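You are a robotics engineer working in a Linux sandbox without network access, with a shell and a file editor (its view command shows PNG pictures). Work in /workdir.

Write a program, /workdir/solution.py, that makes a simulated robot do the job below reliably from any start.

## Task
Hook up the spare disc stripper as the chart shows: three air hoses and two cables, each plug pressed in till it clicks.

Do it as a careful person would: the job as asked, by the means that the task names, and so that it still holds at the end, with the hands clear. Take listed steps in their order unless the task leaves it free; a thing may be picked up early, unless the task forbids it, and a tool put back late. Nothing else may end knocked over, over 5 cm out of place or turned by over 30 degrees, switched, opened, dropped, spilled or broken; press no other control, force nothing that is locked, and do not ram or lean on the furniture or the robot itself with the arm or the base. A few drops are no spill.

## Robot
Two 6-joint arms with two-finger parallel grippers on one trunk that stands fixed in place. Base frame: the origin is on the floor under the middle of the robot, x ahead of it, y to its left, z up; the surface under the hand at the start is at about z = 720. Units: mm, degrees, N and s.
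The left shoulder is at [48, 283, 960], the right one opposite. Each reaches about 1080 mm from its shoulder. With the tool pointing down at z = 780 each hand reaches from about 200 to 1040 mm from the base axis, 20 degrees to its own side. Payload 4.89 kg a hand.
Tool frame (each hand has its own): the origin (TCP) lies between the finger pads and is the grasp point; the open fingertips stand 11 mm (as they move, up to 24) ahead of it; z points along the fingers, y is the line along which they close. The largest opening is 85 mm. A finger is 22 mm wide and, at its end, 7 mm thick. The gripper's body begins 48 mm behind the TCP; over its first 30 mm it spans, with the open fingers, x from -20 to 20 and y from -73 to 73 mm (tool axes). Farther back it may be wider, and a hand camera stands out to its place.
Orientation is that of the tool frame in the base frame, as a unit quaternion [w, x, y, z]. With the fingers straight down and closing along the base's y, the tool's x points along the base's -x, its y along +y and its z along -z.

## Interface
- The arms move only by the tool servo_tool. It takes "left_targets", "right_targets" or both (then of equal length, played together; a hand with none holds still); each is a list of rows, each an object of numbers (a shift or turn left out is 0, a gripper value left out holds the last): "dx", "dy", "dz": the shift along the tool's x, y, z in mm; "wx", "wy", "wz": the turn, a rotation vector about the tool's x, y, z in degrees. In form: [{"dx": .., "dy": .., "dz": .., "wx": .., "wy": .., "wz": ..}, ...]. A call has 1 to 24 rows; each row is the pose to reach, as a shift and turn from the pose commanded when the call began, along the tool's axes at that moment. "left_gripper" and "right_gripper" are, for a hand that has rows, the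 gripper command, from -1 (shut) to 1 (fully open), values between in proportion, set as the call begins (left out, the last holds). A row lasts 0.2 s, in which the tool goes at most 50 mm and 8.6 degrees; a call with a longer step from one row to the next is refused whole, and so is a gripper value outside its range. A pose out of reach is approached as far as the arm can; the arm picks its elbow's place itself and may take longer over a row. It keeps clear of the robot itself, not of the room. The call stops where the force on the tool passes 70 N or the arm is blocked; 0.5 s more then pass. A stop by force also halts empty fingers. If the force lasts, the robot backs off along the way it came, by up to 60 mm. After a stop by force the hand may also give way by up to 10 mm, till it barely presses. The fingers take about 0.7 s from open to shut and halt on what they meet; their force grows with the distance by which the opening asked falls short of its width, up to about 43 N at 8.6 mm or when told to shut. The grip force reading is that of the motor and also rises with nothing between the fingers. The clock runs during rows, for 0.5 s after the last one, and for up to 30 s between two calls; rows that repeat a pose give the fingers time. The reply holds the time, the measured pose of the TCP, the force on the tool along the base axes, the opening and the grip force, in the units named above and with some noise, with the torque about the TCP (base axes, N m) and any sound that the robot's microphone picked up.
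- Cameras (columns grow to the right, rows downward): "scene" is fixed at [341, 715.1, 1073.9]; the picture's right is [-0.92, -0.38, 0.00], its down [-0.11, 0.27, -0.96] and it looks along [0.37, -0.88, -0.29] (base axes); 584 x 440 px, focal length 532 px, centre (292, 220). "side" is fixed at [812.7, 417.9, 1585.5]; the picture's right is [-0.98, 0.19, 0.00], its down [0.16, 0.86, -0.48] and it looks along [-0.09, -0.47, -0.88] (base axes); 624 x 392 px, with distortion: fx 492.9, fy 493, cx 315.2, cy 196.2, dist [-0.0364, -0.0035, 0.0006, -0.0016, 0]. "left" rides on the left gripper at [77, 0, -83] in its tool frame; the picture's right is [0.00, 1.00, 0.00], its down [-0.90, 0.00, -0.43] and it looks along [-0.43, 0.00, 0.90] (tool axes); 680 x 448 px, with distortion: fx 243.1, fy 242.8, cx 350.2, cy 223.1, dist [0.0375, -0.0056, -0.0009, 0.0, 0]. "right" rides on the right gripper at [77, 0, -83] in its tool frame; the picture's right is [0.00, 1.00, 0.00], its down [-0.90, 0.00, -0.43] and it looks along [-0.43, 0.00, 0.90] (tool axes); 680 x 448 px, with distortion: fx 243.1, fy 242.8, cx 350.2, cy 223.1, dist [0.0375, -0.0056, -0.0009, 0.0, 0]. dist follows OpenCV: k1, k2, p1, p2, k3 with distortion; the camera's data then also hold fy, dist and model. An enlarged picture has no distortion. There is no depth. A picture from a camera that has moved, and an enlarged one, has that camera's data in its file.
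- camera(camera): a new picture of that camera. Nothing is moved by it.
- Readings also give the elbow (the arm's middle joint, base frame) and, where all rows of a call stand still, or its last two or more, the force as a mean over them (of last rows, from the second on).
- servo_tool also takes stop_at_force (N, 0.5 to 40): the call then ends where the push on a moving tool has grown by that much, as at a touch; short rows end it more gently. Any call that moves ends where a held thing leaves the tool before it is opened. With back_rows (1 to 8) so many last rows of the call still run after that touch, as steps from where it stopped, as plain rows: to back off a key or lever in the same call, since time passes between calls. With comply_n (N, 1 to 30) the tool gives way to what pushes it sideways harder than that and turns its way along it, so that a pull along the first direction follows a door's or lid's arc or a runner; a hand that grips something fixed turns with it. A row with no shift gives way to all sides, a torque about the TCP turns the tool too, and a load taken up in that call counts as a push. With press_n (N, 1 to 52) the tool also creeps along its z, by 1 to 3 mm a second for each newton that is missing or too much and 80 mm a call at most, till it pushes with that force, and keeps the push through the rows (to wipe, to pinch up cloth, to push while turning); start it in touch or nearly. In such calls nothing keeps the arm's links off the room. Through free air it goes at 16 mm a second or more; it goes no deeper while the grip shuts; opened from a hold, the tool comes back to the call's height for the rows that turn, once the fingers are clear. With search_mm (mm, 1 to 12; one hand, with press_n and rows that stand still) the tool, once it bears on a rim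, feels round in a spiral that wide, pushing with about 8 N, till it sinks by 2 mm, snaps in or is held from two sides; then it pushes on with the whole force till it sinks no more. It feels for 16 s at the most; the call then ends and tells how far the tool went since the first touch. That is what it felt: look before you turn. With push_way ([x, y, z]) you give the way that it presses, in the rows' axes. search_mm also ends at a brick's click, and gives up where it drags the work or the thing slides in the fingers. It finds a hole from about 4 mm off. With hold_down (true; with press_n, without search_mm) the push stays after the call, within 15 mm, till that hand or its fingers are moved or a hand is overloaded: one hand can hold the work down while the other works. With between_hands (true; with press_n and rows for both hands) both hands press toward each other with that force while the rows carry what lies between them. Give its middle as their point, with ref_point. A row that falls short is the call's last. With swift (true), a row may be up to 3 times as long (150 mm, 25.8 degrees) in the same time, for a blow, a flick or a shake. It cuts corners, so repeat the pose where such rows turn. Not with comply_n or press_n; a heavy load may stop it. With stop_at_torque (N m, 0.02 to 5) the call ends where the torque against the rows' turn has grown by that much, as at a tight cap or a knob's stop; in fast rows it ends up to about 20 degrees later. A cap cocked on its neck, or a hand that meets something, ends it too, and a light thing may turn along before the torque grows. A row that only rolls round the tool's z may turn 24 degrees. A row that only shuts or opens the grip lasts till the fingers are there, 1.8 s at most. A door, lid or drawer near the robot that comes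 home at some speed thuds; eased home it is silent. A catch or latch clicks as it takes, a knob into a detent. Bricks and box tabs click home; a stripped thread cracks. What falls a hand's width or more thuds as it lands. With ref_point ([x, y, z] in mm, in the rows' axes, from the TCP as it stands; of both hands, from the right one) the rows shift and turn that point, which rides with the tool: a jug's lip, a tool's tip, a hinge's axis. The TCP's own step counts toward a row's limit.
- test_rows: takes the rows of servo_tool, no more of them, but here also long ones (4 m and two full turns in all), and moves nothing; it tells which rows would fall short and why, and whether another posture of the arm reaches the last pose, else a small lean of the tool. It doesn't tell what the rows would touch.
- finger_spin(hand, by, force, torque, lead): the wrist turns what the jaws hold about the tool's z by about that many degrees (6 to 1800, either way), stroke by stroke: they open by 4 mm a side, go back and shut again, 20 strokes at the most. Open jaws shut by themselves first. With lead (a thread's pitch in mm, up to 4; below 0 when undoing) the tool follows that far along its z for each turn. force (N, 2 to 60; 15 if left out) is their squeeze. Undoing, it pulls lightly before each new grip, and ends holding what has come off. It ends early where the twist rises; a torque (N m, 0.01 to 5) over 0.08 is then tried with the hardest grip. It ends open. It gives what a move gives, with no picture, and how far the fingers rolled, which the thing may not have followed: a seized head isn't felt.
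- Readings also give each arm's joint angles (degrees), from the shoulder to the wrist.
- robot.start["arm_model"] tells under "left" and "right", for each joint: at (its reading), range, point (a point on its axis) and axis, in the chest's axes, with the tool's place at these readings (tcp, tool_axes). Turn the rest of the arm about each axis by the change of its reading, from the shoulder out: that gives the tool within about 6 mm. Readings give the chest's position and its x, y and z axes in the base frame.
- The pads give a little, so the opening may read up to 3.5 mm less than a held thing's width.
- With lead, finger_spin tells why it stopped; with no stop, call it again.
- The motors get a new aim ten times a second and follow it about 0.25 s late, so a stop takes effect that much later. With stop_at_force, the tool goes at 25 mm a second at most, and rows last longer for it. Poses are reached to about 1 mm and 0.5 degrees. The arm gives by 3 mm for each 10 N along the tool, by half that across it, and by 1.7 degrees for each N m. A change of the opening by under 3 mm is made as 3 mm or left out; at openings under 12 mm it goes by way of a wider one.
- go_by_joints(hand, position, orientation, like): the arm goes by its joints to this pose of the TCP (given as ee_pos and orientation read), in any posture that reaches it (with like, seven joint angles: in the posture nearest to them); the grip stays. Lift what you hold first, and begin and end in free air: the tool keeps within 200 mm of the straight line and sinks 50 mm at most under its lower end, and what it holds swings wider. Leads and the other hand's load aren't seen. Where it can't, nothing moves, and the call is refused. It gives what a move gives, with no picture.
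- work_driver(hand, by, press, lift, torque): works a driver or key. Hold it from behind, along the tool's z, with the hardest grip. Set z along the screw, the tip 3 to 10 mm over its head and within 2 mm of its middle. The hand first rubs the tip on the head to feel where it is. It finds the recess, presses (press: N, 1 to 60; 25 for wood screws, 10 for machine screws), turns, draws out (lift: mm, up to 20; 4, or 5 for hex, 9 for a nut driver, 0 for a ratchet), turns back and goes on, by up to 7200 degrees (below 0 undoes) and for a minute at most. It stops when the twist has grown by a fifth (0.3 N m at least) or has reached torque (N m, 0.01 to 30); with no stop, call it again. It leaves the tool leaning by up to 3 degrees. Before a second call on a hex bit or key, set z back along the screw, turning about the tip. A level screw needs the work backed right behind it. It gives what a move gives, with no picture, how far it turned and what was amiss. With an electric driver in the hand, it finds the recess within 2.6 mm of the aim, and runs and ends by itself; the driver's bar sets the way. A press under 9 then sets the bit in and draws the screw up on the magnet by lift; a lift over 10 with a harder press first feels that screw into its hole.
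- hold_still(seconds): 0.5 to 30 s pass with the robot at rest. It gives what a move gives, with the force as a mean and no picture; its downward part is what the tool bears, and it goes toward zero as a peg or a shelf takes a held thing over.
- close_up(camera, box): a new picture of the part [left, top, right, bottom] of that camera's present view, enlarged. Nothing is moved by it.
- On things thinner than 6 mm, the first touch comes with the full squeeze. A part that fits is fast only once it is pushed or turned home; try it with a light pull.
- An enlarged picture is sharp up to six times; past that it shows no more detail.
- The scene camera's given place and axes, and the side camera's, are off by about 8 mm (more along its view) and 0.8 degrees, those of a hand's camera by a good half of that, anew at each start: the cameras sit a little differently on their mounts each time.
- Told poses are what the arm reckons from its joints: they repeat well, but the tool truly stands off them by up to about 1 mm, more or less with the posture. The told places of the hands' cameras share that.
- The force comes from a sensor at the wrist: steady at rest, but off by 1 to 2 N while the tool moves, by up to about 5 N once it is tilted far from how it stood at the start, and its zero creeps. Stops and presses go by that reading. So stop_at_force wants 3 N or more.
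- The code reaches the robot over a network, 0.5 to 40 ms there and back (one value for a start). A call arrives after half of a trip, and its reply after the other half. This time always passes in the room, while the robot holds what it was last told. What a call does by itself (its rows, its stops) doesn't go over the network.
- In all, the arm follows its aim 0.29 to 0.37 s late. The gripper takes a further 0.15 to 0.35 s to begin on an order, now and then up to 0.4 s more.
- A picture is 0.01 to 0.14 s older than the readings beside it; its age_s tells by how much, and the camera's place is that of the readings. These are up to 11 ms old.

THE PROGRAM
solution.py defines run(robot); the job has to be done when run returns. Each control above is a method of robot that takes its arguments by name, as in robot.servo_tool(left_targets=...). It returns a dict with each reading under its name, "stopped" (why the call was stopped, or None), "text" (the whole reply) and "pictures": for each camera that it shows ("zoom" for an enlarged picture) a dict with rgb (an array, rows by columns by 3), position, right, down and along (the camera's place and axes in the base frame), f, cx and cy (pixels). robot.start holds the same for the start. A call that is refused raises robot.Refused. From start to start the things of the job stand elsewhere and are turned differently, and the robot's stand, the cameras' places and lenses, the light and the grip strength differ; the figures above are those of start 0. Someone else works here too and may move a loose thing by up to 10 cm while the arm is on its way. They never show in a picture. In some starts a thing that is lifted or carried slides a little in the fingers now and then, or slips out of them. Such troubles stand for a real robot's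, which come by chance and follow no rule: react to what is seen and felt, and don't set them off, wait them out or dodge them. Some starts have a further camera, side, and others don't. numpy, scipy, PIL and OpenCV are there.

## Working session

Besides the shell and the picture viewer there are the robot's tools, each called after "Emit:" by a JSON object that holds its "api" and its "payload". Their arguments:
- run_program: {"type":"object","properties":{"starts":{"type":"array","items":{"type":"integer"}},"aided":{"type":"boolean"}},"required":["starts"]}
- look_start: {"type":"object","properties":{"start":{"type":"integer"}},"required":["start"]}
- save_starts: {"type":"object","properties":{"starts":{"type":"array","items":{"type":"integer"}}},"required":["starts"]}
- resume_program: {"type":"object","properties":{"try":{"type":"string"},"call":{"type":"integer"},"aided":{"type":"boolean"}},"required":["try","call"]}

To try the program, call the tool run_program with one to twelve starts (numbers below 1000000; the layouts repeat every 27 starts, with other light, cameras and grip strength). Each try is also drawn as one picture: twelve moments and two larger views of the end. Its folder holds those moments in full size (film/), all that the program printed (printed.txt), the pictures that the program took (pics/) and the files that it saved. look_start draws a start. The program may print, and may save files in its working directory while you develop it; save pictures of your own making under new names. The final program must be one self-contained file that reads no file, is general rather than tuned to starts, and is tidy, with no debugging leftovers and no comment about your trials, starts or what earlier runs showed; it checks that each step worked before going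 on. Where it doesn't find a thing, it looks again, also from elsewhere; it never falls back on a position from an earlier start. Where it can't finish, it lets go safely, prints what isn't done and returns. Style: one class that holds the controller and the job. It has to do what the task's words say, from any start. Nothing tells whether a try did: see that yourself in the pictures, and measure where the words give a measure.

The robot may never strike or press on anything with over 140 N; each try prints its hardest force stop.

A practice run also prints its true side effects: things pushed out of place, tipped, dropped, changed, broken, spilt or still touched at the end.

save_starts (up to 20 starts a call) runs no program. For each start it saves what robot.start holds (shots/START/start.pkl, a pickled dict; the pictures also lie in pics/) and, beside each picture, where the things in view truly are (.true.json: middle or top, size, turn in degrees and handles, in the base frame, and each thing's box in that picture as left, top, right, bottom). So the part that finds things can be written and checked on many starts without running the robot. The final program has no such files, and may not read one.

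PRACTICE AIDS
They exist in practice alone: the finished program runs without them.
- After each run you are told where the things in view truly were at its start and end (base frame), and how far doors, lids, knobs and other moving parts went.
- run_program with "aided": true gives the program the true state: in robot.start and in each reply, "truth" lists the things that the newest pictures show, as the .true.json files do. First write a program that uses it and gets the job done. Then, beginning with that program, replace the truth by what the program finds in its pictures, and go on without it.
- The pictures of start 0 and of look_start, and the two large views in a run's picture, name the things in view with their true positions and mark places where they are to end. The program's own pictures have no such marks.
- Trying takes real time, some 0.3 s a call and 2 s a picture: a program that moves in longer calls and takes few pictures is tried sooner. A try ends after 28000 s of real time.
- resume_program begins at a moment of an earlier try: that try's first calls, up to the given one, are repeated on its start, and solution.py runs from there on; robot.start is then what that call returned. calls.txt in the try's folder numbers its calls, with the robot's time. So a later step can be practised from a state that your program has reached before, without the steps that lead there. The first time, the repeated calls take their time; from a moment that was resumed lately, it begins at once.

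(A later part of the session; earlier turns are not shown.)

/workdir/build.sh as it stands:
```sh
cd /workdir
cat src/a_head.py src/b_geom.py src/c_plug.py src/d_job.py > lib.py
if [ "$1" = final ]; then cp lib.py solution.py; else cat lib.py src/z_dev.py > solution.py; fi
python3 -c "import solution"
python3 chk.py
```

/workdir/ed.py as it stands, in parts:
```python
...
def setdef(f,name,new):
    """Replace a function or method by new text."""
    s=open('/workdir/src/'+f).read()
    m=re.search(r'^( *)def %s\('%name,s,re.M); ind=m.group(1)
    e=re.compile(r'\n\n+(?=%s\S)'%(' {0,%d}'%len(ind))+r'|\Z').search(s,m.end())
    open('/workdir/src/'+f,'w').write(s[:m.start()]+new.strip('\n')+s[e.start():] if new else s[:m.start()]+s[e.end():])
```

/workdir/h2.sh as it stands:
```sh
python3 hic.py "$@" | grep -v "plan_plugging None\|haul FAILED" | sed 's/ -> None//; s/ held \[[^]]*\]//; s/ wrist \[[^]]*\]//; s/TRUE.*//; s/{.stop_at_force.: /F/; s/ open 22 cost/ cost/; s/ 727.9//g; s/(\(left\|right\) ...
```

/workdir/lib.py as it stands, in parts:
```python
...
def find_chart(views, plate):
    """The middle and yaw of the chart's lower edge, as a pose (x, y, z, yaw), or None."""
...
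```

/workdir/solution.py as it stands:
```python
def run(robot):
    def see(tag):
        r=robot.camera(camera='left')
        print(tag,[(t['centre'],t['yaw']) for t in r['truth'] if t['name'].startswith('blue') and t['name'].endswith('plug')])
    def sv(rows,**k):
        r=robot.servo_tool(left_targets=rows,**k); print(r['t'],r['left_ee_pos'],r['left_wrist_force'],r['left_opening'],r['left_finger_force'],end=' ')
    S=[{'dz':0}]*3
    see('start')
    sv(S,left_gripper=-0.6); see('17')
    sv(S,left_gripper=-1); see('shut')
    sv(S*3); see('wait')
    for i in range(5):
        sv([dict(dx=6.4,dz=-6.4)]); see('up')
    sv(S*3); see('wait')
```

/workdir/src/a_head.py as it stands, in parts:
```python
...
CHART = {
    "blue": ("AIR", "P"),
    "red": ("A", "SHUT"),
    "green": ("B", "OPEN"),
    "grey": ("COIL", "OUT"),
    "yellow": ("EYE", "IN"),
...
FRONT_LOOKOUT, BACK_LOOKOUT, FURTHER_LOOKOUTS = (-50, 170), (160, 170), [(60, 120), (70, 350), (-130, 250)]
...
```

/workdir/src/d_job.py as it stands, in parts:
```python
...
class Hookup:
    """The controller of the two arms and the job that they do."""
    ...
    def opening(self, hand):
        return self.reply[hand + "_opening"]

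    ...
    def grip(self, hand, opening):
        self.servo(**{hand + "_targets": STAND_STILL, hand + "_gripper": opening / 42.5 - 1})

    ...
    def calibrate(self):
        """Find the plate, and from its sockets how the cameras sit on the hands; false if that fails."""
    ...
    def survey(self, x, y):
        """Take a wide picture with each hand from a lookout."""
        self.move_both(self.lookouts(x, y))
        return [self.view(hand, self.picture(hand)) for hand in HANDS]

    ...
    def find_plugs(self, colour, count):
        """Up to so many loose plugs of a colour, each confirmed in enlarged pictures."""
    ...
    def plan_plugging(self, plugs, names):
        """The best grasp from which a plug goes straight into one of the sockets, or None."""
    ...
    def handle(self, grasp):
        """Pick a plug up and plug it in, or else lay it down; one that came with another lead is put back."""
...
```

```bash
cd /workdir && grep -h -B1 "grip 12.5" runs/*/log.txt | grep grip | awk '{printf "%s/%s ", $6,$8} /12.5 reads/{printf "| "}'; echo
cat > e93.py <<'EOF'
from ed import *
setdef('d_job.py','close_on_plug','''
    def close_on_plug(self, hand):
        """Shut the fingers on a plug, at first gently, as a lead may be wedged beside it; false if they miss it."""
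        self.grip(hand, 12.5)
        if not 13.5 < self.opening(hand) < 17.2:
            return False
        self.grip(hand, 0)
        return self.opening(hand) > 10
''')
EOF
python3 e93.py; sh build.sh
cat > dev.cfg <<'EOF'
def _run(self):
    self.calibrate(); self.chart = find_chart(self.survey(*BACK_LOOKOUT), self.plate)
    for colour in ('blue','yellow'):
        g = self.plan_plugging(self.find_plugs(colour, 2), CHART[colour])
        if g: self.handle(g)
Hookup.run = _run
EOF
```

```text
18.5/3.0 16.7/15.3 | 18.4/6.4 16.0/17.7 | 18.4/3.4 17.6/14.5 | 18.4/3.2 14.4/5.5 | 
1510 lines
```

Emit:
{"api": "run_program", "payload": {"starts": [845467,540009,270009,545470,30005,296360], "aided": true}}

```text
start 845467: the program ran to its end; ended at 128 s after 89 calls; force stops 0; side effects: none; picture: runs/085_start845467/film.png
truly, at the start (base frame, mm): blue hose middle [597.0, -113.0, 723.0]; blue hose plug middle [602.0, 57.0, 728.0], turned -1.0 degrees; blue hose plug middle [598.0, -284.0, 728.0], turned -177.0 degrees; red hose middle [807.0, -143.0, 723.0]; red hose plug middle [804.0, 42.0, 728.0], turned -177.0 degrees; red hose plug middle [813.0, -328.0, 728.0], turned 1.0 degrees; green hose middle [824.0, 76.0, 725.0]; green hose plug middle [818.0, 249.0, 728.0], turned 8.0 degrees; green hose plug middle [736.0, 8.0, 750.0], turned 44.0 degrees; grey cable middle [899.0, -21.0, 732.0]; grey cable plug middle [883.0, 171.0, 728.0], turned -163.0 degrees; grey cable plug middle [863.0, -210.0, 728.0], turned -23.0 degrees; yellow cable middle [906.0, -98.0, 723.0]; yellow cable plug middle [908.0, 57.0, 728.0], turned -7.0 degrees; yellow cable plug middle [904.0, -253.0, 728.0], turned -37.0 degrees
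truly, at the end (base frame, mm): blue hose middle [664.0, 14.0, 764.0]; blue hose plug middle [698.0, 124.0, 763.0], turned 16.0 degrees; blue hose plug middle [592.0, -135.0, 728.0], turned 154.0 degrees; red hose middle [797.0, -144.0, 723.0]; red hose plug middle [787.0, 42.0, 728.0], turned -168.0 degrees; red hose plug middle [799.0, -330.0, 728.0], turned -1.0 degrees; green hose middle [861.0, 105.0, 727.0]; green hose plug middle [915.0, 278.0, 728.0], turned -15.0 degrees; green hose plug middle [743.0, 1.0, 734.0], turned 95.0 degrees; grey cable middle [872.0, -18.0, 723.0]; grey cable plug middle [893.0, 176.0, 728.0], turned 172.0 degrees; grey cable plug middle [847.0, -211.0, 728.0], turned -11.0 degrees; yellow cable middle [780.0, -195.0, 778.0]; yellow cable plug middle [863.0, -84.0, 728.0], turned -102.0 degrees; yellow cable plug middle [698.0, -248.0, 761.0], turned -178.0 degrees

start 540009: the program ran to its end; ended at 125 s after 76 calls; force stops 0; side effects: none; picture: runs/085_start540009/film.png
truly, at the start (base frame, mm): blue hose middle [592.0, 68.0, 723.0]; blue hose plug middle [602.0, 238.0, 728.0], turned -4.0 degrees; blue hose plug middle [581.0, -102.0, 728.0], turned 177.0 degrees; red hose middle [791.0, 99.0, 723.0]; red hose plug middle [783.0, 284.0, 728.0], turned -177.0 degrees; red hose plug middle [799.0, -86.0, 728.0], turned -23.0 degrees; green hose middle [826.0, 194.0, 723.0]; green hose plug middle [869.0, 374.0, 728.0], turned 167.0 degrees; green hose plug middle [785.0, 14.0, 728.0], turned -24.0 degrees; grey cable middle [917.0, 30.0, 726.0]; grey cable plug middle [991.0, 209.0, 728.0], turned 155.0 degrees; grey cable plug middle [881.0, -161.0, 728.0], turned -8.0 degrees;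 yellow cable middle [923.0, 135.0, 724.0]; yellow cable plug middle [902.0, 288.0, 728.0], turned -173.0 degrees; yellow cable plug middle [961.0, -15.0, 728.0], turned 15.0 degrees
truly, at the end (base frame, mm): blue hose middle [671.0, 114.0, 765.0]; blue hose plug middle [698.0, 224.0, 763.0], turned 16.0 degrees; blue hose plug middle [599.0, -33.0, 728.0], turned 157.0 degrees; red hose middle [784.0, 93.0, 723.0]; red hose plug middle [782.0, 279.0, 728.0], turned -23.0 degrees; red hose plug middle [772.0, -92.0, 728.0], turned 0.0 degrees; green hose middle [834.0, 195.0, 723.0]; green hose plug middle [899.0, 369.0, 728.0], turned 160.0 degrees; green hose plug middle [782.0, 16.0, 728.0], turned 169.0 degrees; grey cable middle [846.0, -157.0, 729.0]; grey cable plug middle [819.0, 14.0, 728.0], turned 170.0 degrees; grey cable plug middle [991.0, -263.0, 728.0], turned 73.0 degrees; yellow cable middle [765.0, -153.0, 790.0]; yellow cable plug middle [788.0, -30.0, 728.0], turned -163.0 degrees; yellow cable plug middle [698.0, -215.0, 790.0], turned -165.0 degrees

start 270009: the program ran to its end; ended at 120 s after 75 calls; force stops 0; side effects: none; picture: runs/085_start270009/film.png
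truly, at the start (base frame, mm): blue hose middle [592.0, 68.0, 723.0]; blue hose plug middle [602.0, 238.0, 728.0], turned -4.0 degrees; blue hose plug middle [581.0, -102.0, 728.0], turned 177.0 degrees; red hose middle [791.0, 99.0, 723.0]; red hose plug middle [783.0, 284.0, 728.0], turned -177.0 degrees; red hose plug middle [799.0, -86.0, 728.0], turned -23.0 degrees; green hose middle [826.0, 194.0, 723.0]; green hose plug middle [869.0, 374.0, 728.0], turned 167.0 degrees; green hose plug middle [785.0, 14.0, 728.0], turned -24.0 degrees; grey cable middle [917.0, 30.0, 726.0]; grey cable plug middle [991.0, 209.0, 728.0], turned 155.0 degrees; grey cable plug middle [881.0, -161.0, 728.0], turned -8.0 degrees; yellow cable middle [923.0, 135.0, 724.0]; yellow cable plug middle [902.0, 288.0, 728.0], turned -173.0 degrees; yellow cable plug middle [961.0, -15.0, 728.0], turned 15.0 degrees
truly, at the end (base frame, mm): blue hose middle [644.0, 136.0, 758.0]; blue hose plug middle [698.0, 224.0, 763.0], turned 15.0 degrees; blue hose plug middle [509.0, 57.0, 728.0], turned 112.0 degrees; red hose middle [792.0, 103.0, 723.0]; red hose plug middle [804.0, 289.0, 728.0], turned 1.0 degrees; red hose plug middle [773.0, -82.0, 728.0], turned 177.0 degrees; green hose middle [829.0, 199.0, 723.0]; green hose plug middle [877.0, 379.0, 728.0], turned -36.0 degrees; green hose plug middle [783.0, 18.0, 728.0], turned 168.0 degrees; grey cable middle [824.0, -124.0, 728.0]; grey cable plug middle [844.0, 70.0, 728.0], turned 177.0 degrees; grey cable plug middle [820.0, -320.0, 728.0], turned 0.0 degrees; yellow cable middle [790.0, -202.0, 795.0]; yellow cable plug middle [912.0, -236.0, 730.0], turned -139.0 degrees; yellow cable plug middle [698.0, -215.0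, 790.0], turned -165.0 degrees

start 545470: the program ran to its end; ended at 126 s after 88 calls; force stops 0; side effects: none; picture: runs/085_start545470/film.png
truly, at the start (base frame, mm): blue hose middle [597.0, -113.0, 723.0]; blue hose plug middle [602.0, 57.0, 728.0], turned -1.0 degrees; blue hose plug middle [599.0, -284.0, 728.0], turned -177.0 degrees; red hose middle [807.0, -143.0, 723.0]; red hose plug middle [803.0, 42.0, 728.0], turned -177.0 degrees; red hose plug middle [813.0, -328.0, 728.0], turned 1.0 degrees; green hose middle [824.0, 76.0, 725.0]; green hose plug middle [817.0, 249.0, 728.0], turned 8.0 degrees; green hose plug middle [736.0, 8.0, 750.0], turned 44.0 degrees; grey cable middle [899.0, -20.0, 732.0]; grey cable plug middle [883.0, 171.0, 728.0], turned -163.0 degrees; grey cable plug middle [863.0, -209.0, 728.0], turned -23.0 degrees; yellow cable middle [906.0, -97.0, 723.0]; yellow cable plug middle [908.0, 58.0, 728.0], turned -7.0 degrees; yellow cable plug middle [904.0, -252.0, 728.0], turned -37.0 degrees
truly, at the end (base frame, mm): blue hose middle [670.0, 16.0, 765.0]; blue hose plug middle [698.0, 124.0, 763.0], turned 14.0 degrees; blue hose plug middle [601.0, -132.0, 728.0], turned 158.0 degrees; red hose middle [802.0, -141.0, 723.0]; red hose plug middle [789.0, 45.0, 728.0], turned 8.0 degrees; red hose plug middle [800.0, -326.0, 728.0], turned -6.0 degrees; green hose middle [832.0, 117.0, 726.0]; green hose plug middle [893.0, 292.0, 728.0], turned -18.0 degrees; green hose plug middle [757.0, -51.0, 734.0], turned 147.0 degrees; grey cable middle [876.0, -16.0, 723.0]; grey cable plug middle [940.0, 168.0, 728.0], turned 165.0 degrees; grey cable plug middle [823.0, -204.0, 728.0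], turned -11.0 degrees; yellow cable middle [797.0, -232.0, 783.0]; yellow cable plug middle [932.0, -192.0, 730.0], turned -140.0 degrees; yellow cable plug middle [698.0, -248.0, 761.0], turned 175.0 degrees

start 30005: the program ran to its end; ended at 120 s after 75 calls; force stops 0; side effects: none; picture: runs/085_start30005/film.png
truly, at the start (base frame, mm): blue hose middle [595.0, 147.0, 723.0]; blue hose plug middle [600.0, 317.0, 728.0], turned -2.0 degrees; blue hose plug middle [589.0, -22.0, 728.0], turned 178.0 degrees; red hose middle [813.0, -20.0, 723.0]; red hose plug middle [805.0, 165.0, 728.0], turned -177.0 degrees; red hose plug middle [820.0, -205.0, 728.0], turned 1.0 degrees; green hose middle [860.0, 47.0, 723.0]; green hose plug middle [877.0, 231.0, 728.0], turned 175.0 degrees; green hose plug middle [843.0, -137.0, 728.0], turned 176.0 degrees; grey cable middle [889.0, -78.0, 723.0]; grey cable plug middle [900.0, 116.0, 728.0], turned 179.0 degrees; grey cable plug middle [878.0, -273.0, 728.0], turned -178.0 degrees; yellow cable middle [917.0, 54.0, 723.0]; yellow cable plug middle [918.0, 209.0, 728.0], turned -178.0 degrees; yellow cable plug middle [916.0, -101.0, 728.0], turned -10.0 degrees
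truly, at the end (base frame, mm): blue hose middle [735.0, 270.0, 760.0]; blue hose plug middle [759.0, 431.0, 728.0], turned -179.0 degrees; blue hose plug middle [698.0, 174.0, 763.0], turned 167.0 degrees; red hose middle [811.0, -21.0, 723.0]; red hose plug middle [799.0, 165.0, 728.0], turned -165.0 degrees; red hose plug middle [818.0, -206.0, 728.0], turned -27.0 degrees; green hose middle [845.0, 34.0, 723.0]; green hose plug middle [864.0, 220.0, 728.0], turned -8.0 degrees; green hose plug middle [829.0, -151.0, 728.0], turned -81.0 degrees; grey cable middle [888.0, -82.0, 723.0]; grey cable plug middle [895.0, 113.0, 728.0], turned -176.0 degrees; grey cable plug middle [888.0, -278.0, 728.0], turned -3.0 degrees; yellow cable middle [769.0, -221.0, 806.0]; yellow cable plug middle [869.0, -229.0, 730.0], turned -132.0 degrees; yellow cable plug middle [698.0, -265.0, 790.0], turned 178.0 degrees; hook-up chart middle [1063.0, -22.0, 853.0], turned -91.0 degrees

start 296360: the program ran to its end; ended at 119 s after 75 calls; force stops 0; side effects: none; picture: runs/085_start296360/film.png
truly, at the start (base frame, mm): blue hose middle [595.0, 147.0, 723.0]; blue hose plug middle [600.0, 317.0, 728.0], turned -2.0 degrees; blue hose plug middle [589.0, -22.0, 728.0], turned 178.0 degrees; red hose middle [813.0, -20.0, 723.0]; red hose plug middle [805.0, 165.0, 728.0], turned -177.0 degrees; red hose plug middle [820.0, -205.0, 728.0], turned 1.0 degrees; green hose middle [860.0, 47.0, 723.0]; green hose plug middle [877.0, 231.0, 728.0], turned 175.0 degrees; green hose plug middle [843.0, -137.0, 728.0], turned 176.0 degrees; grey cable middle [889.0, -78.0, 723.0]; grey cable plug middle [900.0, 116.0, 728.0], turned 179.0 degrees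; grey cable plug middle [878.0, -273.0, 728.0], turned -178.0 degrees; yellow cable middle [917.0, 54.0, 723.0]; yellow cable plug middle [918.0, 209.0, 728.0], turned -178.0 degrees; yellow cable plug middle [916.0, -101.0, 728.0], turned -10.0 degrees
truly, at the end (base frame, mm): blue hose middle [652.0, 218.0, 754.0]; blue hose plug middle [510.0, 281.0, 728.0], turned -111.0 degrees; blue hose plug middle [698.0, 174.0, 763.0], turned 179.0 degrees; red hose middle [810.0, -17.0, 723.0]; red hose plug middle [801.0, 169.0, 728.0], turned 3.0 degrees; red hose plug middle [815.0, -202.0, 728.0], turned -178.0 degrees; green hose middle [842.0, 53.0, 723.0]; green hose plug middle [844.0, 239.0, 728.0], turned -179.0 degrees; green hose plug middle [829.0, -132.0, 728.0], turned -5.0 degrees; grey cable middle [887.0, -80.0, 723.0]; grey cable plug middle [893.0, 115.0, 728.0], turned -76.0 degrees; grey cable plug middle [887.0, -276.0, 728.0], turned -22.0 degrees; yellow cable middle [778.0, -238.0, 806.0]; yellow cable plug middle [808.0, -137.0, 730.0], turned -158.0 degrees; yellow cable plug middle [698.0, -265.0, 790.0], turned 180.0 degrees; hook-up chart middle [1063.0, -22.0, 853.0], turned -91.0 degrees
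```

```bash
cd /workdir && for f in runs/085*/log.txt; do grep -A2 "grip 12.5" $f | grep "grip\|look_in" | sed 's/base.*//; s/^\[[^]]*\]//; s/(.*s)//' | tr '\n' ' '; echo; done
```

```text
 grip 12.5 reads 15.2 force 10.9   look_in_hand [ 2.1 -0.3 26.6] lean 45.6 open 15.2   grip 12.5 reads 15.2 force 11.0   look_in_hand [ 1.9  0.  27.8] lean 45.9 open 15.2  
 grip 12.5 reads 15.6 force 9.1   look_in_hand [ 1.6  0.1 27.8] lean 45.8 open 15.6   grip 12.5 reads 15.6 force 9.0   look_in_hand [-0.1  0.2 27.7] lean 38.1 open 15.6  
 grip 12.5 reads 15.5 force 8.4   look_in_hand [ 2.   0.7 26.6] lean 45.7 open 15.5   grip 12.5 reads 15.5 force 8.8   look_in_hand [ 0.2  0.3 26.8] lean 38.1 open 15.5  
 grip 12.5 reads 15.1 force 7.0   look_in_hand [ 3.7 -0.6 27.7] lean 45.4 open 15.1   grip 12.5 reads 15.1 force 5.6   look_in_hand [ 2.7 -0.2 26.8] lean 44.9 open 15.1  
 grip 12.5 reads 15.1 force 7.0   look_in_hand [ 3.3 -0.4 27.8] lean 45.5 open 15.1   grip 12.5 reads 15.7 force 8.9   look_in_hand [ 3.4 -0.5 27.7] lean 54.1 open 15.7  
 grip 12.5 reads 15.1 force 11.2   look_in_hand [ 0.6 -0.9 24.5] lean 44.5 open 15.1   grip 12.5 reads 15.5 force 11.1   look_in_hand [ 3.7  0.3 26.5] lean 53.2 open 15.5  
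```

```bash
cd /workdir && : > dev.cfg; grep -c "out of reach" runs/0[5-8]*/log.txt | grep -v ":0"; grep -h "out of reach" runs/0[5-8]*/texts.txt | cut -c1-260 | head -20; sh h2.sh 083_start27000 083_start540009 083_start270009 | cut -c1-110
```

```text
runs/083_start845467/log.txt:1
left hand out of reach, approached as far as the arm can: row 24 (row 24: joint 3 at its end (1 is at the shoulder); short by 15.0 mm and 0.0 degrees)
== 083_start27000
[86 c78] find_plugs blue 1 [] 
[86 c78] plan_shifting None 
[86 c78] plan_tugging left [524 111 737] h163 e-18 lean 90 open 28 cost 50 
[129 c93] plan_shifting left [507 220] h-134 lean 90 cost 80 
[252 c168] plan_plugging right [774 103] h107 -> A lean 45 cost 44 NUDGE [ 8 2 -0. ] 
[274 c176] pick False open 17 
[284 c183] plan_plugging right [783 108.] h101 -> A lean 45 cost 60 
[300 c191] pick False open 14 
[312 c198] find_plugs red 1 ['[782 108] h100'] 
[312 c198] plan_shifting left [782 108] h100 lean 75 cost 100 
[329 c208] look_in_hand [11 0 25] lean 73 CAUGHT open 15 base [782 109. 771] tilt 88 
[343 c216] find_plugs red 1 ['[782. 109] h101'] 
[343 c216] plan_shifting None 
[346 c219] plan_tugging left [787 78 728. ] h96 e6 lean 90 open 28 cost 39 
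[398 c244] look_in_hand [ 1 0 28. ] lean 45 CAUGHT open 15 base [837 144 773. ] tilt 90 
[398 c245] servo left F5} [832 125 746] [0 -0 0] open 15 row 11 F; the []
[413 c253] find_plugs red 1 ['[835 145] h79'] 
[413 c253] plan_shifting right [835 145] h79 lean 75 cost 129 
[431 c263] look_in_hand [ 8 -0 26] lean 75 CAUGHT open 15 base [835 143 769] tilt 90 
[431 c264] servo right F5} [832 128 748] [0 -0 0] open 15 row 11 F; the []
[446 c271] find_plugs red 1 ['[837 144] h78'] 
[446 c271] plan_shifting None 
[449 c274] plan_tugging left [812. 69 723] h70 e4 lean 90 open 28 cost 55 
[458 c277] servo left F9} [807 56 747] [-1 0 3] open 28 row 14 F; the []
[489 c288] find_plugs red 1 ['[828 144] h80'] 
[489 c288] plan_shifting None 
[502 c293] servo right {} [681 -82 817] [0 -1 -0] open 15 None ['heard: pop']
[504 c293] unplug ('SHUT') True 
[568 c305] inspect {} ['AIR' 'P'] 
[763 c432] find_plugs grey 2 ['[ 792 -367] h-72'] 
[763 c432] plan_drawing right [ 792 -367] h-72 lean 90 cost 5 aim [ 897 -530] 
[789 c443] servo right F8} [823 -437 786] [0 5 0] open 14 row 7 F; the []
[818 c465] find_plugs grey 2 ['[ 793 -372] h-68'] 
[818 c465] plan_drawing right [ 793 -372] h-68 lean 90 cost 5 aim [ 897 -530] 
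[840 c476] servo right F8} [822 -436 786] [-0 5 0] open 15 row 7 F; the []
[1010 c567] plan_shifting right [ 869 -106 731] h61 e-20 lean -75 cost 64 
[1113 c623] END [] real 1987
== 083_start540009
[265 c145] find_plugs red 1 ['[783 -24] h-77'] 
[265 c145] plan_shifting None 
[269 c148] plan_tugging left [768 37 728] h-98 e9 lean 90 open 28 cost 76 
[278 c151] servo left F9} [772 52 749] [-0 0 2] open 27 row 14 F; the []
[312 c163] find_plugs red 1 ['[775 -37] h-87'] 
[312 c163] plan_shifting None 
[316 c166] plan_tugging left [782 55 721] h-100 e-3 lean 65 open 17 cost 83 
[327 c169] servo left F9} [785 66 746] [0 -0 3] open 17 row 14 F; the []
[359 c181] find_plugs red 1 ['[772 -36] h-93'] 
[359 c181] plan_shifting None 
[373 c186] servo left {} [680 181 816] [-1 -1 -1] open 15 None ['heard: pop']
[376 c186] unplug ('A') True 
[442 c198] inspect {} ['AIR' 'P'] 
[449 c207] plan_plugging left [882 264.] h-46 -> SHUT lean 45 cost 40 
[458 c210] pick False open 22 
[668 c339] find_plugs grey 2 ['[ 890 -159] h-104' '[1005. 211] h68'] 
[668 c339] plan_shifting right [ 890 -159] h-104 lean 90 cost 23 
[811 c416] plan_drawing left [851 300] h79 lean 90 cost 21 aim [897 530 728] 
[972 c504] END [] real 1870
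== 083_start270009
[264 c137] find_plugs red 1 ['[778 -39] h-84'] 
[264 c137] plan_shifting None 
[268 c140] plan_tugging left [779 54 725] h-101 e3 lean 90 open 28 cost 77 
[280 c143] servo left F9} [785 66 757] [0 -0 2] open 27 row 13 F; the []
[297 c153] find_plugs red 1 ['[775 -42] h-83'] 
[297 c153] plan_shifting None 
[302 c156] plan_tugging left [773 36 728] h-105 e7 lean 90 open 28 cost 55 
[313 c159] servo left F9} [777 49 750] [0 0 1] open 27 row 14 F; the []
[331 c169] find_plugs red 1 ['[775 -42] h-83'] 
[331 c169] plan_shifting None 
[345 c174] servo left {} [681 181 816] [1 2 -1] open 15 None ['heard: pop']
[348 c174] unplug ('A') True 
[413 c186] inspect {} ['AIR' 'P'] 
[607 c306] find_plugs grey 2 ['[ 887 -154] h-104' '[991 221] h76'] 
[607 c306] plan_shifting right [ 887 -154] h-104 lean 90 cost 23 
[804 c419] plan_plugging right [ 858 -211 738] h-158 e-86 -> IN lean 45 cost 20 
[814 c422] pick False open 22 
[883 c466] END [] real 1672
```

```bash
cd /workdir && sh build.sh final && cp solution.py final_086.py && rm -rf src_086 && cp -r src src_086 && awk 'length>120' solution.py; python3 -m pyflakes solution.py 2>&1 | head
```

```text
1510 lines
python3.13: No module named pyflakes
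```

Emit:
{"api": "run_program", "payload": {"starts": [356818,993786,777113,955993,137722,179378,377907,584640,157980,170663,818836,143079]}}

```text
start 356818: the program ran to its end; ended at 760 s after 441 calls; force stops 0; side effects: none; picture: runs/086_start356818/film.png
truly, at the start (base frame, mm): blue hose middle [569.0, 41.0, 723.0]; blue hose plug middle [564.0, 210.0, 728.0], turned 1.0 degrees; blue hose plug middle [572.0, -129.0, 728.0], turned -178.0 degrees; red hose middle [799.0, 20.0, 723.0]; red hose plug middle [793.0, 206.0, 728.0], turned -70.0 degrees; red hose plug middle [802.0, -166.0, 728.0], turned -37.0 degrees; green hose middle [886.0, -81.0, 723.0]; green hose plug middle [845.0, 101.0, 728.0], turned -97.0 degrees; green hose plug middle [920.0, -263.0, 728.0], turned -34.0 degrees; grey cable middle [841.0, -109.0, 727.0]; grey cable plug middle [902.0, -219.0, 728.0], turned -1.0 degrees; grey cable plug middle [774.0, -206.0, 728.0], turned 4.0 degrees; yellow cable middle [885.0, 35.0, 723.0]; yellow cable plug middle [865.0, 189.0, 728.0], turned -167.0 degrees; yellow cable plug middle [914.0, -118.0, 728.0], turned 15.0 degrees; hook-up chart middle [1051.0, -117.0, 853.0], turned -89.0 degrees
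truly, at the end (base frame, mm): blue hose middle [667.0, 141.0, 774.0]; blue hose plug middle [698.0, 124.0, 763.0], turned 7.0 degrees; blue hose plug middle [676.0, 200.0, 757.0], turned 168.0 degrees; red hose middle [742.0, -9.0, 778.0]; red hose plug middle [698.0, 82.0, 763.0], turned 2.0 degrees; red hose plug middle [698.0, -82.0, 765.0], turned 155.0 degrees; green hose middle [744.0, -53.0, 789.0]; green hose plug middle [698.0, 40.0, 763.0], turned -15.0 degrees; green hose plug middle [698.0, -128.0, 765.0], turned 175.0 degrees; grey cable middle [693.0, -91.0, 856.0]; grey cable plug middle [698.0, -4.0, 763.0], turned 107.0 degrees; grey cable plug middle [698.0, -202.0, 761.0], turned -75.0 degrees; yellow cable middle [715.0, -279.0, 859.0]; yellow cable plug middle [698.0, -248.0, 761.0], turned -10.0 degrees; yellow cable plug middle [698.0, -315.0, 790.0], turned -141.0 degrees
All ten plugs are home.

start 993786: the program ran to its end; ended at 553 s after 328 calls; force stops 0; side effects: none; picture: runs/086_start993786/film.png
truly, at the start (base frame, mm): blue hose middle [571.0, -34.0, 723.0]; blue hose plug middle [586.0, 135.0, 728.0], turned -5.0 degrees; blue hose plug middle [556.0, -204.0, 728.0], turned 175.0 degrees; red hose middle [792.0, -185.0, 723.0]; red hose plug middle [782.0, -1.0, 728.0], turned -177.0 degrees; red hose plug middle [802.0, -370.0, 728.0], turned 2.0 degrees; green hose middle [836.0, -118.0, 723.0]; green hose plug middle [838.0, 67.0, 728.0], turned 180.0 degrees; green hose plug middle [833.0, -303.0, 728.0], turned -180.0 degrees; grey cable middle [872.0, -58.0, 723.0]; grey cable plug middle [877.0, 137.0, 728.0], turned -180.0 degrees; grey cable plug middle [866.0, -253.0, 728.0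], turned -176.0 degrees; yellow cable middle [939.0, -100.0, 723.0]; yellow cable plug middle [948.0, 55.0, 728.0], turned 179.0 degrees; yellow cable plug middle [931.0, -255.0, 728.0], turned -12.0 degrees
truly, at the end (base frame, mm): blue hose middle [683.0, 70.0, 783.0]; blue hose plug middle [698.0, 74.0, 763.0], turned 9.0 degrees; red hose middle [744.0, -61.0, 789.0]; red hose plug middle [698.0, 32.0, 763.0], turned -43.0 degrees; red hose plug middle [698.0, -132.0, 765.0], turned -166.0 degrees; green hose middle [747.0, -101.0, 793.0]; green hose plug middle [698.0, -10.0, 763.0], turned -2.0 degrees; green hose plug middle [698.0, -178.0, 765.0], turned 177.0 degrees; grey cable middle [718.0, -157.0, 855.0]; grey cable plug middle [698.0, -54.0, 763.0], turned 16.0 degrees; grey cable plug middle [698.0, -252.0, 761.0], turned -178.0 degrees; yellow cable middle [723.0, -330.0, 855.0]; yellow cable plug middle [698.0, -298.0, 761.0], turned -23.0 degrees; yellow cable plug middle [698.0, -365.0, 790.0], turned -175.0 degrees
All ten plugs are home.

start 777113: the program ran to its end; ended at 843 s after 496 calls; force stops 0; side effects: none; picture: runs/086_start777113/film.png
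truly, at the start (base frame, mm): blue hose middle [574.0, -68.0, 723.0]; blue hose plug middle [583.0, 102.0, 728.0], turned -4.0 degrees; blue hose plug middle [563.0, -237.0, 728.0], turned 177.0 degrees; red hose middle [792.0, -34.0, 723.0]; red hose plug middle [800.0, 151.0, 728.0], turned -4.0 degrees; red hose plug middle [780.0, -219.0, 728.0], turned 177.0 degrees; green hose middle [822.0, 39.0, 723.0]; green hose plug middle [815.0, 224.0, 728.0], turned -177.0 degrees; green hose plug middle [828.0, -145.0, 728.0], turned -177.0 degrees; grey cable middle [823.0, -226.0, 723.0]; grey cable plug middle [813.0, -32.0, 728.0], turned -175.0 degrees; grey cable plug middle [832.0, -421.0, 728.0], turned -173.0 degrees; yellow cable middle [922.0, -91.0, 723.0]; yellow cable plug middle [935.0, 64.0, 728.0], turned 177.0 degrees; yellow cable plug middle [909.0, -245.0, 728.0], turned -14.0 degrees
truly, at the end (base frame, mm): blue hose middle [723.0, 114.0, 766.0]; blue hose plug middle [699.0, 74.0, 764.0], turned 4.0 degrees; blue hose plug middle [676.0, 150.0, 757.0], turned 76.0 degrees; red hose middle [743.0, -54.0, 784.0]; red hose plug middle [698.0, 32.0, 763.0], turned 17.0 degrees; red hose plug middle [698.0, -132.0, 765.0], turned 176.0 degrees; green hose middle [748.0, -94.0, 789.0]; green hose plug middle [698.0, -10.0, 763.0], turned 14.0 degrees; green hose plug middle [698.0, -178.0, 765.0], turned -165.0 degrees; grey cable middle [695.0, -116.0, 790.0]; grey cable plug middle [698.0, -252.0, 761.0], turned -8.0 degrees; grey cable plug middle [698.0, -54.0, 763.0], turned 176.0 degrees; yellow cable middle [682.0, -304.0, 808.0]; yellow cable plug middle [698.0, -365.0, 790.0], turned 7.0 degrees; yellow cable plug middle [698.0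, -298.0, 761.0], turned -137.0 degrees
All ten plugs are home.

start 955993: the program ran to its end; ended at 634 s after 373 calls; force stops 0; side effects: none; picture: runs/086_start955993/film.png
truly, at the start (base frame, mm): blue hose middle [587.0, 29.0, 723.0]; blue hose plug middle [581.0, 198.0, 728.0], turned 2.0 degrees; blue hose plug middle [593.0, -141.0, 728.0], turned -178.0 degrees; red hose middle [805.0, -88.0, 723.0]; red hose plug middle [776.0, 95.0, 728.0], turned -172.0 degrees; red hose plug middle [838.0, -270.0, 728.0], turned 9.0 degrees; green hose middle [807.0, 34.0, 724.0]; green hose plug middle [825.0, 217.0, 728.0], turned 173.0 degrees; green hose plug middle [778.0, -147.0, 728.0], turned -26.0 degrees; grey cable middle [884.0, -88.0, 723.0]; grey cable plug middle [872.0, 106.0, 728.0], turned -175.0 degrees; grey cable plug middle [896.0, -283.0, 728.0], turned -171.0 degrees; yellow cable middle [913.0, -18.0, 723.0]; yellow cable plug middle [909.0, 137.0, 728.0], turned -176.0 degrees; yellow cable plug middle [917.0, -173.0, 728.0], turned -8.0 degrees
truly, at the end (base frame, mm): blue hose middle [734.0, 164.0, 785.0]; blue hose plug middle [698.0, 124.0, 763.0], turned 2.0 degrees; red hose middle [732.0, 19.0, 771.0]; red hose plug middle [698.0, 82.0, 763.0], turned -53.0 degrees; red hose plug middle [698.0, -82.0, 765.0], turned 178.0 degrees; green hose middle [732.0, -58.0, 797.0]; green hose plug middle [698.0, -128.0, 765.0], turned 166.0 degrees; green hose plug middle [698.0, 40.0, 763.0], turned 94.0 degrees; grey cable middle [721.0, -105.0, 854.0]; grey cable plug middle [698.0, -4.0, 763.0], turned 28.0 degrees; grey cable plug middle [698.0, -202.0, 761.0], turned -179.0 degrees; yellow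 cable middle [712.0, -278.0, 860.0]; yellow cable plug middle [698.0, -248.0, 761.0], turned -89.0 degrees; yellow cable plug middle [698.0, -315.0, 791.0], turned -175.0 degrees
All ten plugs are home.

start 137722: the program ran to its end; ended at 666 s after 392 calls; force stops 0; side effects: none; picture: runs/086_start137722/film.png
truly, at the start (base frame, mm): blue hose middle [580.0, -67.0, 723.0]; blue hose plug middle [579.0, 103.0, 728.0], turned 0.0 degrees; blue hose plug middle [581.0, -237.0, 728.0], turned -179.0 degrees; red hose middle [789.0, -6.0, 723.0]; red hose plug middle [791.0, 179.0, 728.0], turned 180.0 degrees; red hose plug middle [787.0, -191.0, 728.0], turned -2.0 degrees; green hose middle [829.0, 123.0, 723.0]; green hose plug middle [822.0, 308.0, 728.0], turned -177.0 degrees; green hose plug middle [835.0, -61.0, 728.0], turned -177.0 degrees; grey cable middle [852.0, -21.0, 723.0]; grey cable plug middle [863.0, 174.0, 728.0], turned 178.0 degrees; grey cable plug middle [839.0, -215.0, 728.0], turned -179.0 degrees; yellow cable middle [918.0, 29.0, 723.0]; yellow cable plug middle [908.0, 184.0, 728.0], turned -174.0 degrees; yellow cable plug middle [928.0, -125.0, 728.0], turned -5.0 degrees
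truly, at the end (base frame, mm): blue hose middle [721.0, 218.0, 770.0]; blue hose plug middle [698.0, 174.0, 763.0], turned 1.0 degrees; blue hose plug middle [676.0, 250.0, 757.0], turned 160.0 degrees; red hose middle [742.0, 43.0, 782.0]; red hose plug middle [698.0, 132.0, 763.0], turned -15.0 degrees; red hose plug middle [698.0, -32.0, 765.0], turned -165.0 degrees; green hose middle [742.0, 0.0, 792.0]; green hose plug middle [698.0, 90.0, 763.0], turned -3.0 degrees; green hose plug middle [698.0, -78.0, 765.0], turned 163.0 degrees; grey cable middle [715.0, -61.0, 855.0]; grey cable plug middle [698.0, 46.0, 763.0], turned -1.0 degrees; grey cable plug middle [698.0, -152.0, 761.0], turned -167.0 degrees; yellow cable middle [714.0, -228.0, 860.0]; yellow cable plug middle [698.0, -198.0, 761.0], turned -5.0 degrees; yellow cable plug middle [698.0, -265.0, 790.0], turned -173.0 degrees
All ten plugs are home.

start 179378: the program ran to its end; ended at 562 s after 329 calls; force stops 0; side effects: none; picture: runs/086_start179378/film.png
truly, at the start (base frame, mm): blue hose middle [585.0, 60.0, 723.0]; blue hose plug middle [573.0, 229.0, 728.0], turned 3.0 degrees; blue hose plug middle [595.0, -110.0, 728.0], turned -176.0 degrees; red hose middle [814.0, -99.0, 723.0]; red hose plug middle [780.0, 84.0, 728.0], turned 17.0 degrees; red hose plug middle [827.0, -283.0, 728.0], turned -176.0 degrees; green hose middle [822.0, 59.0, 723.0]; green hose plug middle [788.0, 241.0, 728.0], turned -169.0 degrees; green hose plug middle [854.0, -123.0, 728.0], turned -165.0 degrees; grey cable middle [882.0, -85.0, 723.0]; grey cable plug middle [883.0, 110.0, 728.0], turned -178.0 degrees; grey cable plug middle [881.0, -280.0, 728.0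], turned -176.0 degrees; yellow cable middle [927.0, 92.0, 723.0]; yellow cable plug middle [946.0, 246.0, 728.0], turned 175.0 degrees; yellow cable plug middle [909.0, -62.0, 728.0], turned -16.0 degrees
truly, at the end (base frame, mm): blue hose middle [666.0, 192.0, 772.0]; blue hose plug middle [698.0, 174.0, 763.0], turned 1.0 degrees; blue hose plug middle [676.0, 250.0, 757.0], turned 172.0 degrees; red hose middle [743.0, 42.0, 788.0]; red hose plug middle [698.0, 132.0, 763.0], turned 15.0 degrees; red hose plug middle [698.0, -32.0, 765.0], turned 167.0 degrees; green hose middle [746.0, -9.0, 799.0]; green hose plug middle [698.0, 90.0, 763.0], turned -15.0 degrees; green hose plug middle [698.0, -78.0, 765.0], turned -161.0 degrees; grey cable middle [718.0, -57.0, 855.0]; grey cable plug middle [698.0, 46.0, 763.0], turned 18.0 degrees; grey cable plug middle [698.0, -152.0, 761.0], turned 176.0 degrees; yellow cable middle [716.0, -230.0, 859.0]; yellow cable plug middle [698.0, -198.0, 761.0], turned -42.0 degrees; yellow cable plug middle [698.0, -265.0, 790.0], turned 179.0 degrees
All ten plugs are home.

start 377907: the program ran to its end; ended at 581 s after 348 calls; force stops 0; side effects: none; picture: runs/086_start377907/film.png
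truly, at the start (base frame, mm): blue hose middle [569.0, 37.0, 723.0]; blue hose plug middle [563.0, 207.0, 728.0], turned 1.0 degrees; blue hose plug middle [574.0, -133.0, 728.0], turned -178.0 degrees; red hose middle [825.0, -82.0, 723.0]; red hose plug middle [851.0, 101.0, 728.0], turned -16.0 degrees; red hose plug middle [798.0, -264.0, 728.0], turned 172.0 degrees; green hose middle [847.0, 39.0, 723.0]; green hose plug middle [850.0, 224.0, 728.0], turned 180.0 degrees; green hose plug middle [844.0, -146.0, 728.0], turned -179.0 degrees; grey cable middle [864.0, -80.0, 723.0]; grey cable plug middle [891.0, 113.0, 728.0], turned 174.0 degrees; grey cable plug middle [837.0, -273.0, 728.0], turned 176.0 degrees; yellow cable middle [931.0, -66.0, 723.0]; yellow cable plug middle [929.0, 89.0, 728.0], turned -177.0 degrees; yellow cable plug middle [933.0, -221.0, 728.0], turned -8.0 degrees
truly, at the end (base frame, mm): blue hose middle [666.0, 193.0, 772.0]; blue hose plug middle [698.0, 174.0, 763.0], turned 0.0 degrees; blue hose plug middle [676.0, 250.0, 757.0], turned 166.0 degrees; red hose middle [740.0, 35.0, 786.0]; red hose plug middle [698.0, 132.0, 763.0], turned -28.0 degrees; red hose plug middle [698.0, -32.0, 765.0], turned 165.0 degrees; green hose middle [747.0, -6.0, 795.0]; green hose plug middle [698.0, 90.0, 763.0], turned -15.0 degrees; green hose plug middle [698.0, -78.0, 765.0], turned -168.0 degrees; grey cable middle [718.0, -57.0, 855.0]; grey cable plug middle [698.0, 46.0, 763.0], turned 17.0 degrees; grey cable plug middle [698.0, -152.0, 761.0], turned -179.0 degrees; yellow cable middle [712.0, -227.0, 860.0]; yellow cable plug middle [698.0, -198.0, 761.0], turned -88.0 degrees; yellow cable plug middle [698.0, -265.0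, 790.0], turned -172.0 degrees
All ten plugs are home.

start 584640: the program ran to its end; ended at 614 s after 350 calls; force stops 0; side effects: none; picture: runs/086_start584640/film.png
truly, at the start (base frame, mm): blue hose middle [592.0, 68.0, 723.0]; blue hose plug middle [602.0, 238.0, 728.0], turned -4.0 degrees; blue hose plug middle [581.0, -102.0, 728.0], turned 177.0 degrees; red hose middle [791.0, 99.0, 723.0]; red hose plug middle [783.0, 284.0, 728.0], turned -177.0 degrees; red hose plug middle [799.0, -86.0, 728.0], turned -23.0 degrees; green hose middle [826.0, 194.0, 723.0]; green hose plug middle [869.0, 374.0, 728.0], turned 167.0 degrees; green hose plug middle [785.0, 14.0, 728.0], turned -24.0 degrees; grey cable middle [917.0, 30.0, 726.0]; grey cable plug middle [991.0, 209.0, 728.0], turned 155.0 degrees; grey cable plug middle [881.0, -161.0, 728.0], turned -8.0 degrees; yellow cable middle [923.0, 135.0, 724.0]; yellow cable plug middle [902.0, 288.0, 728.0], turned -173.0 degrees; yellow cable plug middle [961.0, -15.0, 728.0], turned 15.0 degrees
truly, at the end (base frame, mm): blue hose middle [683.0, 220.0, 783.0]; blue hose plug middle [698.0, 224.0, 763.0], turned 13.0 degrees; blue hose plug middle [676.0, 300.0, 757.0], turned 165.0 degrees; red hose middle [703.0, 76.0, 778.0]; red hose plug middle [698.0, 182.0, 763.0], turned -14.0 degrees; red hose plug middle [698.0, 18.0, 765.0], turned 96.0 degrees; green hose middle [742.0, 64.0, 801.0]; green hose plug middle [698.0, 140.0, 763.0], turned -165.0 degrees; green hose plug middle [698.0, -28.0, 765.0], turned -15.0 degrees; grey cable middle [715.0, -12.0, 856.0]; grey cable plug middle [698.0, 96.0, 763.0], turned -19.0 degrees; grey cable plug middle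 [698.0, -102.0, 761.0], turned -168.0 degrees; yellow cable middle [677.0, -154.0, 811.0]; yellow cable plug middle [698.0, -215.0, 790.0], turned -3.0 degrees; yellow cable plug middle [698.0, -148.0, 761.0], turned -92.0 degrees
All ten plugs are home.

start 157980: the program ran to its end; ended at 624 s after 356 calls; force stops 0; side effects: none; picture: runs/086_start157980/film.png
truly, at the start (base frame, mm): blue hose middle [575.0, 120.0, 723.0]; blue hose plug middle [549.0, 288.0, 728.0], turned 8.0 degrees; blue hose plug middle [601.0, -48.0, 728.0], turned -171.0 degrees; red hose middle [790.0, -10.0, 723.0]; red hose plug middle [785.0, 175.0, 728.0], turned -178.0 degrees; red hose plug middle [796.0, -195.0, 728.0], turned 0.0 degrees; green hose middle [851.0, 56.0, 723.0]; green hose plug middle [863.0, 237.0, 728.0], turned -179.0 degrees; green hose plug middle [852.0, -127.0, 728.0], turned 180.0 degrees; grey cable middle [900.0, -75.0, 728.0]; grey cable plug middle [904.0, 120.0, 728.0], turned -175.0 degrees; grey cable plug middle [867.0, -267.0, 728.0], turned -19.0 degrees; yellow cable middle [940.0, 12.0, 723.0]; yellow cable plug middle [963.0, 165.0, 728.0], turned 174.0 degrees; yellow cable plug middle [916.0, -141.0, 728.0], turned -61.0 degrees
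truly, at the end (base frame, mm): blue hose middle [729.0, 216.0, 777.0]; blue hose plug middle [698.0, 174.0, 763.0], turned 13.0 degrees; blue hose plug middle [676.0, 250.0, 757.0], turned 164.0 degrees; red hose middle [745.0, 40.0, 790.0]; red hose plug middle [698.0, 132.0, 763.0], turned -42.0 degrees; red hose plug middle [698.0, -32.0, 765.0], turned -166.0 degrees; green hose middle [748.0, -4.0, 797.0]; green hose plug middle [698.0, 90.0, 763.0], turned -1.0 degrees; green hose plug middle [698.0, -78.0, 765.0], turned -164.0 degrees; grey cable middle [718.0, -57.0, 855.0]; grey cable plug middle [698.0, 46.0, 763.0], turned 18.0 degrees; grey cable plug middle [698.0, -152.0, 761.0], turned 178.0 degrees; yellow cable middle [712.0, -229.0, 861.0]; yellow cable plug middle [698.0, -198.0, 761.0], turned -66.0 degrees; yellow cable plug middle [698.0, -265.0, 790.0], turned -178.0 degrees
All ten plugs are home.

start 170663: the program ran to its end; ended at 677 s after 394 calls; force stops 0; side effects: none; picture: runs/086_start170663/film.png
truly, at the start (base frame, mm): blue hose middle [581.0, -21.0, 723.0]; blue hose plug middle [564.0, 149.0, 728.0], turned 5.0 degrees; blue hose plug middle [596.0, -190.0, 728.0], turned -174.0 degrees; red hose middle [786.0, -64.0, 723.0]; red hose plug middle [789.0, 121.0, 728.0], turned 179.0 degrees; red hose plug middle [783.0, -249.0, 728.0], turned -2.0 degrees; green hose middle [830.0, -133.0, 723.0]; green hose plug middle [819.0, 52.0, 728.0], turned -176.0 degrees; green hose plug middle [840.0, -318.0, 728.0], turned -176.0 degrees; grey cable middle [875.0, -43.0, 723.0]; grey cable plug middle [862.0, 151.0, 728.0], turned -175.0 degrees; grey cable plug middle [887.0, -238.0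, 728.0], turned -171.0 degrees; yellow cable middle [923.0, 94.0, 723.0]; yellow cable plug middle [924.0, 249.0, 728.0], turned -178.0 degrees; yellow cable plug middle [923.0, -61.0, 728.0], turned -9.0 degrees
truly, at the end (base frame, mm): blue hose middle [704.0, 164.0, 778.0]; blue hose plug middle [698.0, 124.0, 763.0], turned 1.0 degrees; blue hose plug middle [676.0, 200.0, 757.0], turned 14.0 degrees; red hose middle [743.0, -11.0, 789.0]; red hose plug middle [698.0, 82.0, 763.0], turned 1.0 degrees; red hose plug middle [698.0, -82.0, 765.0], turned 165.0 degrees; green hose middle [746.0, -57.0, 798.0]; green hose plug middle [698.0, 40.0, 763.0], turned -1.0 degrees; green hose plug middle [697.0, -128.0, 765.0], turned 172.0 degrees; grey cable middle [717.0, -113.0, 855.0]; grey cable plug middle [698.0, -4.0, 763.0], turned -13.0 degrees; grey cable plug middle [698.0, -202.0, 761.0], turned 176.0 degrees; yellow cable middle [709.0, -277.0, 861.0]; yellow cable plug middle [698.0, -315.0, 790.0], turned 47.0 degrees; yellow cable plug middle [698.0, -248.0, 761.0], turned 179.0 degrees
All ten plugs are home.

start 818836: the program ran to its end; ended at 765 s after 455 calls; force stops 0; side effects: none; picture: runs/086_start818836/film.png
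truly, at the start (base frame, mm): blue hose middle [598.0, 3.0, 723.0]; blue hose plug middle [592.0, 173.0, 728.0], turned 2.0 degrees; blue hose plug middle [604.0, -167.0, 728.0], turned -178.0 degrees; red hose middle [815.0, -96.0, 723.0]; red hose plug middle [796.0, 87.0, 728.0], turned -174.0 degrees; red hose plug middle [834.0, -280.0, 728.0], turned -173.0 degrees; green hose middle [842.0, 89.0, 723.0]; green hose plug middle [869.0, 270.0, 728.0], turned -12.0 degrees; green hose plug middle [782.0, -80.0, 728.0], turned 160.0 degrees; grey cable middle [846.0, 9.0, 724.0]; grey cable plug middle [807.0, 199.0, 728.0], turned -170.0 degrees; grey cable plug middle [862.0, -181.0, 728.0], turned -8.0 degrees; yellow cable middle [929.0, -58.0, 723.0]; yellow cable plug middle [941.0, 97.0, 728.0], turned 178.0 degrees; yellow cable plug middle [918.0, -213.0, 728.0], turned -13.0 degrees
truly, at the end (base frame, mm): blue hose middle [733.0, 216.0, 786.0]; blue hose plug middle [698.0, 174.0, 763.0], turned 0.0 degrees; blue hose plug middle [676.0, 250.0, 757.0], turned -179.0 degrees; red hose middle [737.0, 48.0, 762.0]; red hose plug middle [698.0, 131.0, 763.0], turned -31.0 degrees; red hose plug middle [698.0, -32.0, 765.0], turned 178.0 degrees; green hose middle [719.0, 1.0, 781.0]; green hose plug middle [698.0, -78.0, 765.0], turned -15.0 degrees; green hose plug middle [698.0, 89.0, 763.0], turned -111.0 degrees; grey cable middle [722.0, -58.0, 853.0]; grey cable plug middle [698.0, 46.0, 763.0], turned 13.0 degrees; grey cable plug middle [698.0, -152.0, 761.0], turned 178.0 degrees; yellow cable middle [712.0, -229.0, 861.0]; yellow cable plug middle [698.0, -198.0, 761.0], turned -70.0 degrees; yellow cable plug middle [698.0, -265.0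, 790.0], turned -178.0 degrees
All ten plugs are home.

start 143079: the program ran to its end; ended at 737 s after 411 calls; force stops 0; side effects: none; picture: runs/086_start143079/film.png
truly, at the start (base frame, mm): blue hose middle [581.0, -160.0, 723.0]; blue hose plug middle [579.0, 10.0, 728.0], turned 0.0 degrees; blue hose plug middle [582.0, -330.0, 728.0], turned -179.0 degrees; red hose middle [801.0, -52.0, 725.0]; red hose plug middle [812.0, 133.0, 728.0], turned 176.0 degrees; red hose plug middle [789.0, -235.0, 728.0], turned -10.0 degrees; green hose middle [785.0, 31.0, 723.0]; green hose plug middle [812.0, 206.0, 728.0], turned 156.0 degrees; green hose plug middle [775.0, -149.0, 728.0], turned -10.0 degrees; grey cable middle [842.0, -137.0, 724.0]; grey cable plug middle [884.0, 53.0, 728.0], turned -24.0 degrees; grey cable plug middle [799.0, -327.0, 728.0], turned 168.0 degrees; yellow cable middle [886.0, -27.0, 723.0]; yellow cable plug middle [858.0, 126.0, 728.0], turned -164.0 degrees; yellow cable plug middle [914.0, -179.0, 728.0], turned -161.0 degrees
truly, at the end (base frame, mm): blue hose middle [666.0, 94.0, 772.0]; blue hose plug middle [698.0, 74.0, 763.0], turned 2.0 degrees; blue hose plug middle [676.0, 150.0, 757.0], turned 168.0 degrees; red hose middle [738.0, -51.0, 783.0]; red hose plug middle [698.0, 32.0, 763.0], turned -14.0 degrees; red hose plug middle [698.0, -132.0, 765.0], turned 176.0 degrees; green hose middle [748.0, -102.0, 792.0]; green hose plug middle [698.0, -10.0, 763.0], turned -26.0 degrees; green hose plug middle [698.0, -178.0, 765.0], turned -178.0 degrees; grey cable middle [719.0, -157.0, 855.0]; grey cable plug middle [698.0, -54.0, 763.0], turned 14.0 degrees; grey cable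 plug middle [698.0, -252.0, 761.0], turned 179.0 degrees; yellow cable middle [675.0, -304.0, 812.0]; yellow cable plug middle [698.0, -365.0, 790.0], turned 4.0 degrees; yellow cable plug middle [698.0, -298.0, 761.0], turned -88.0 degrees
All ten plugs are home.
```

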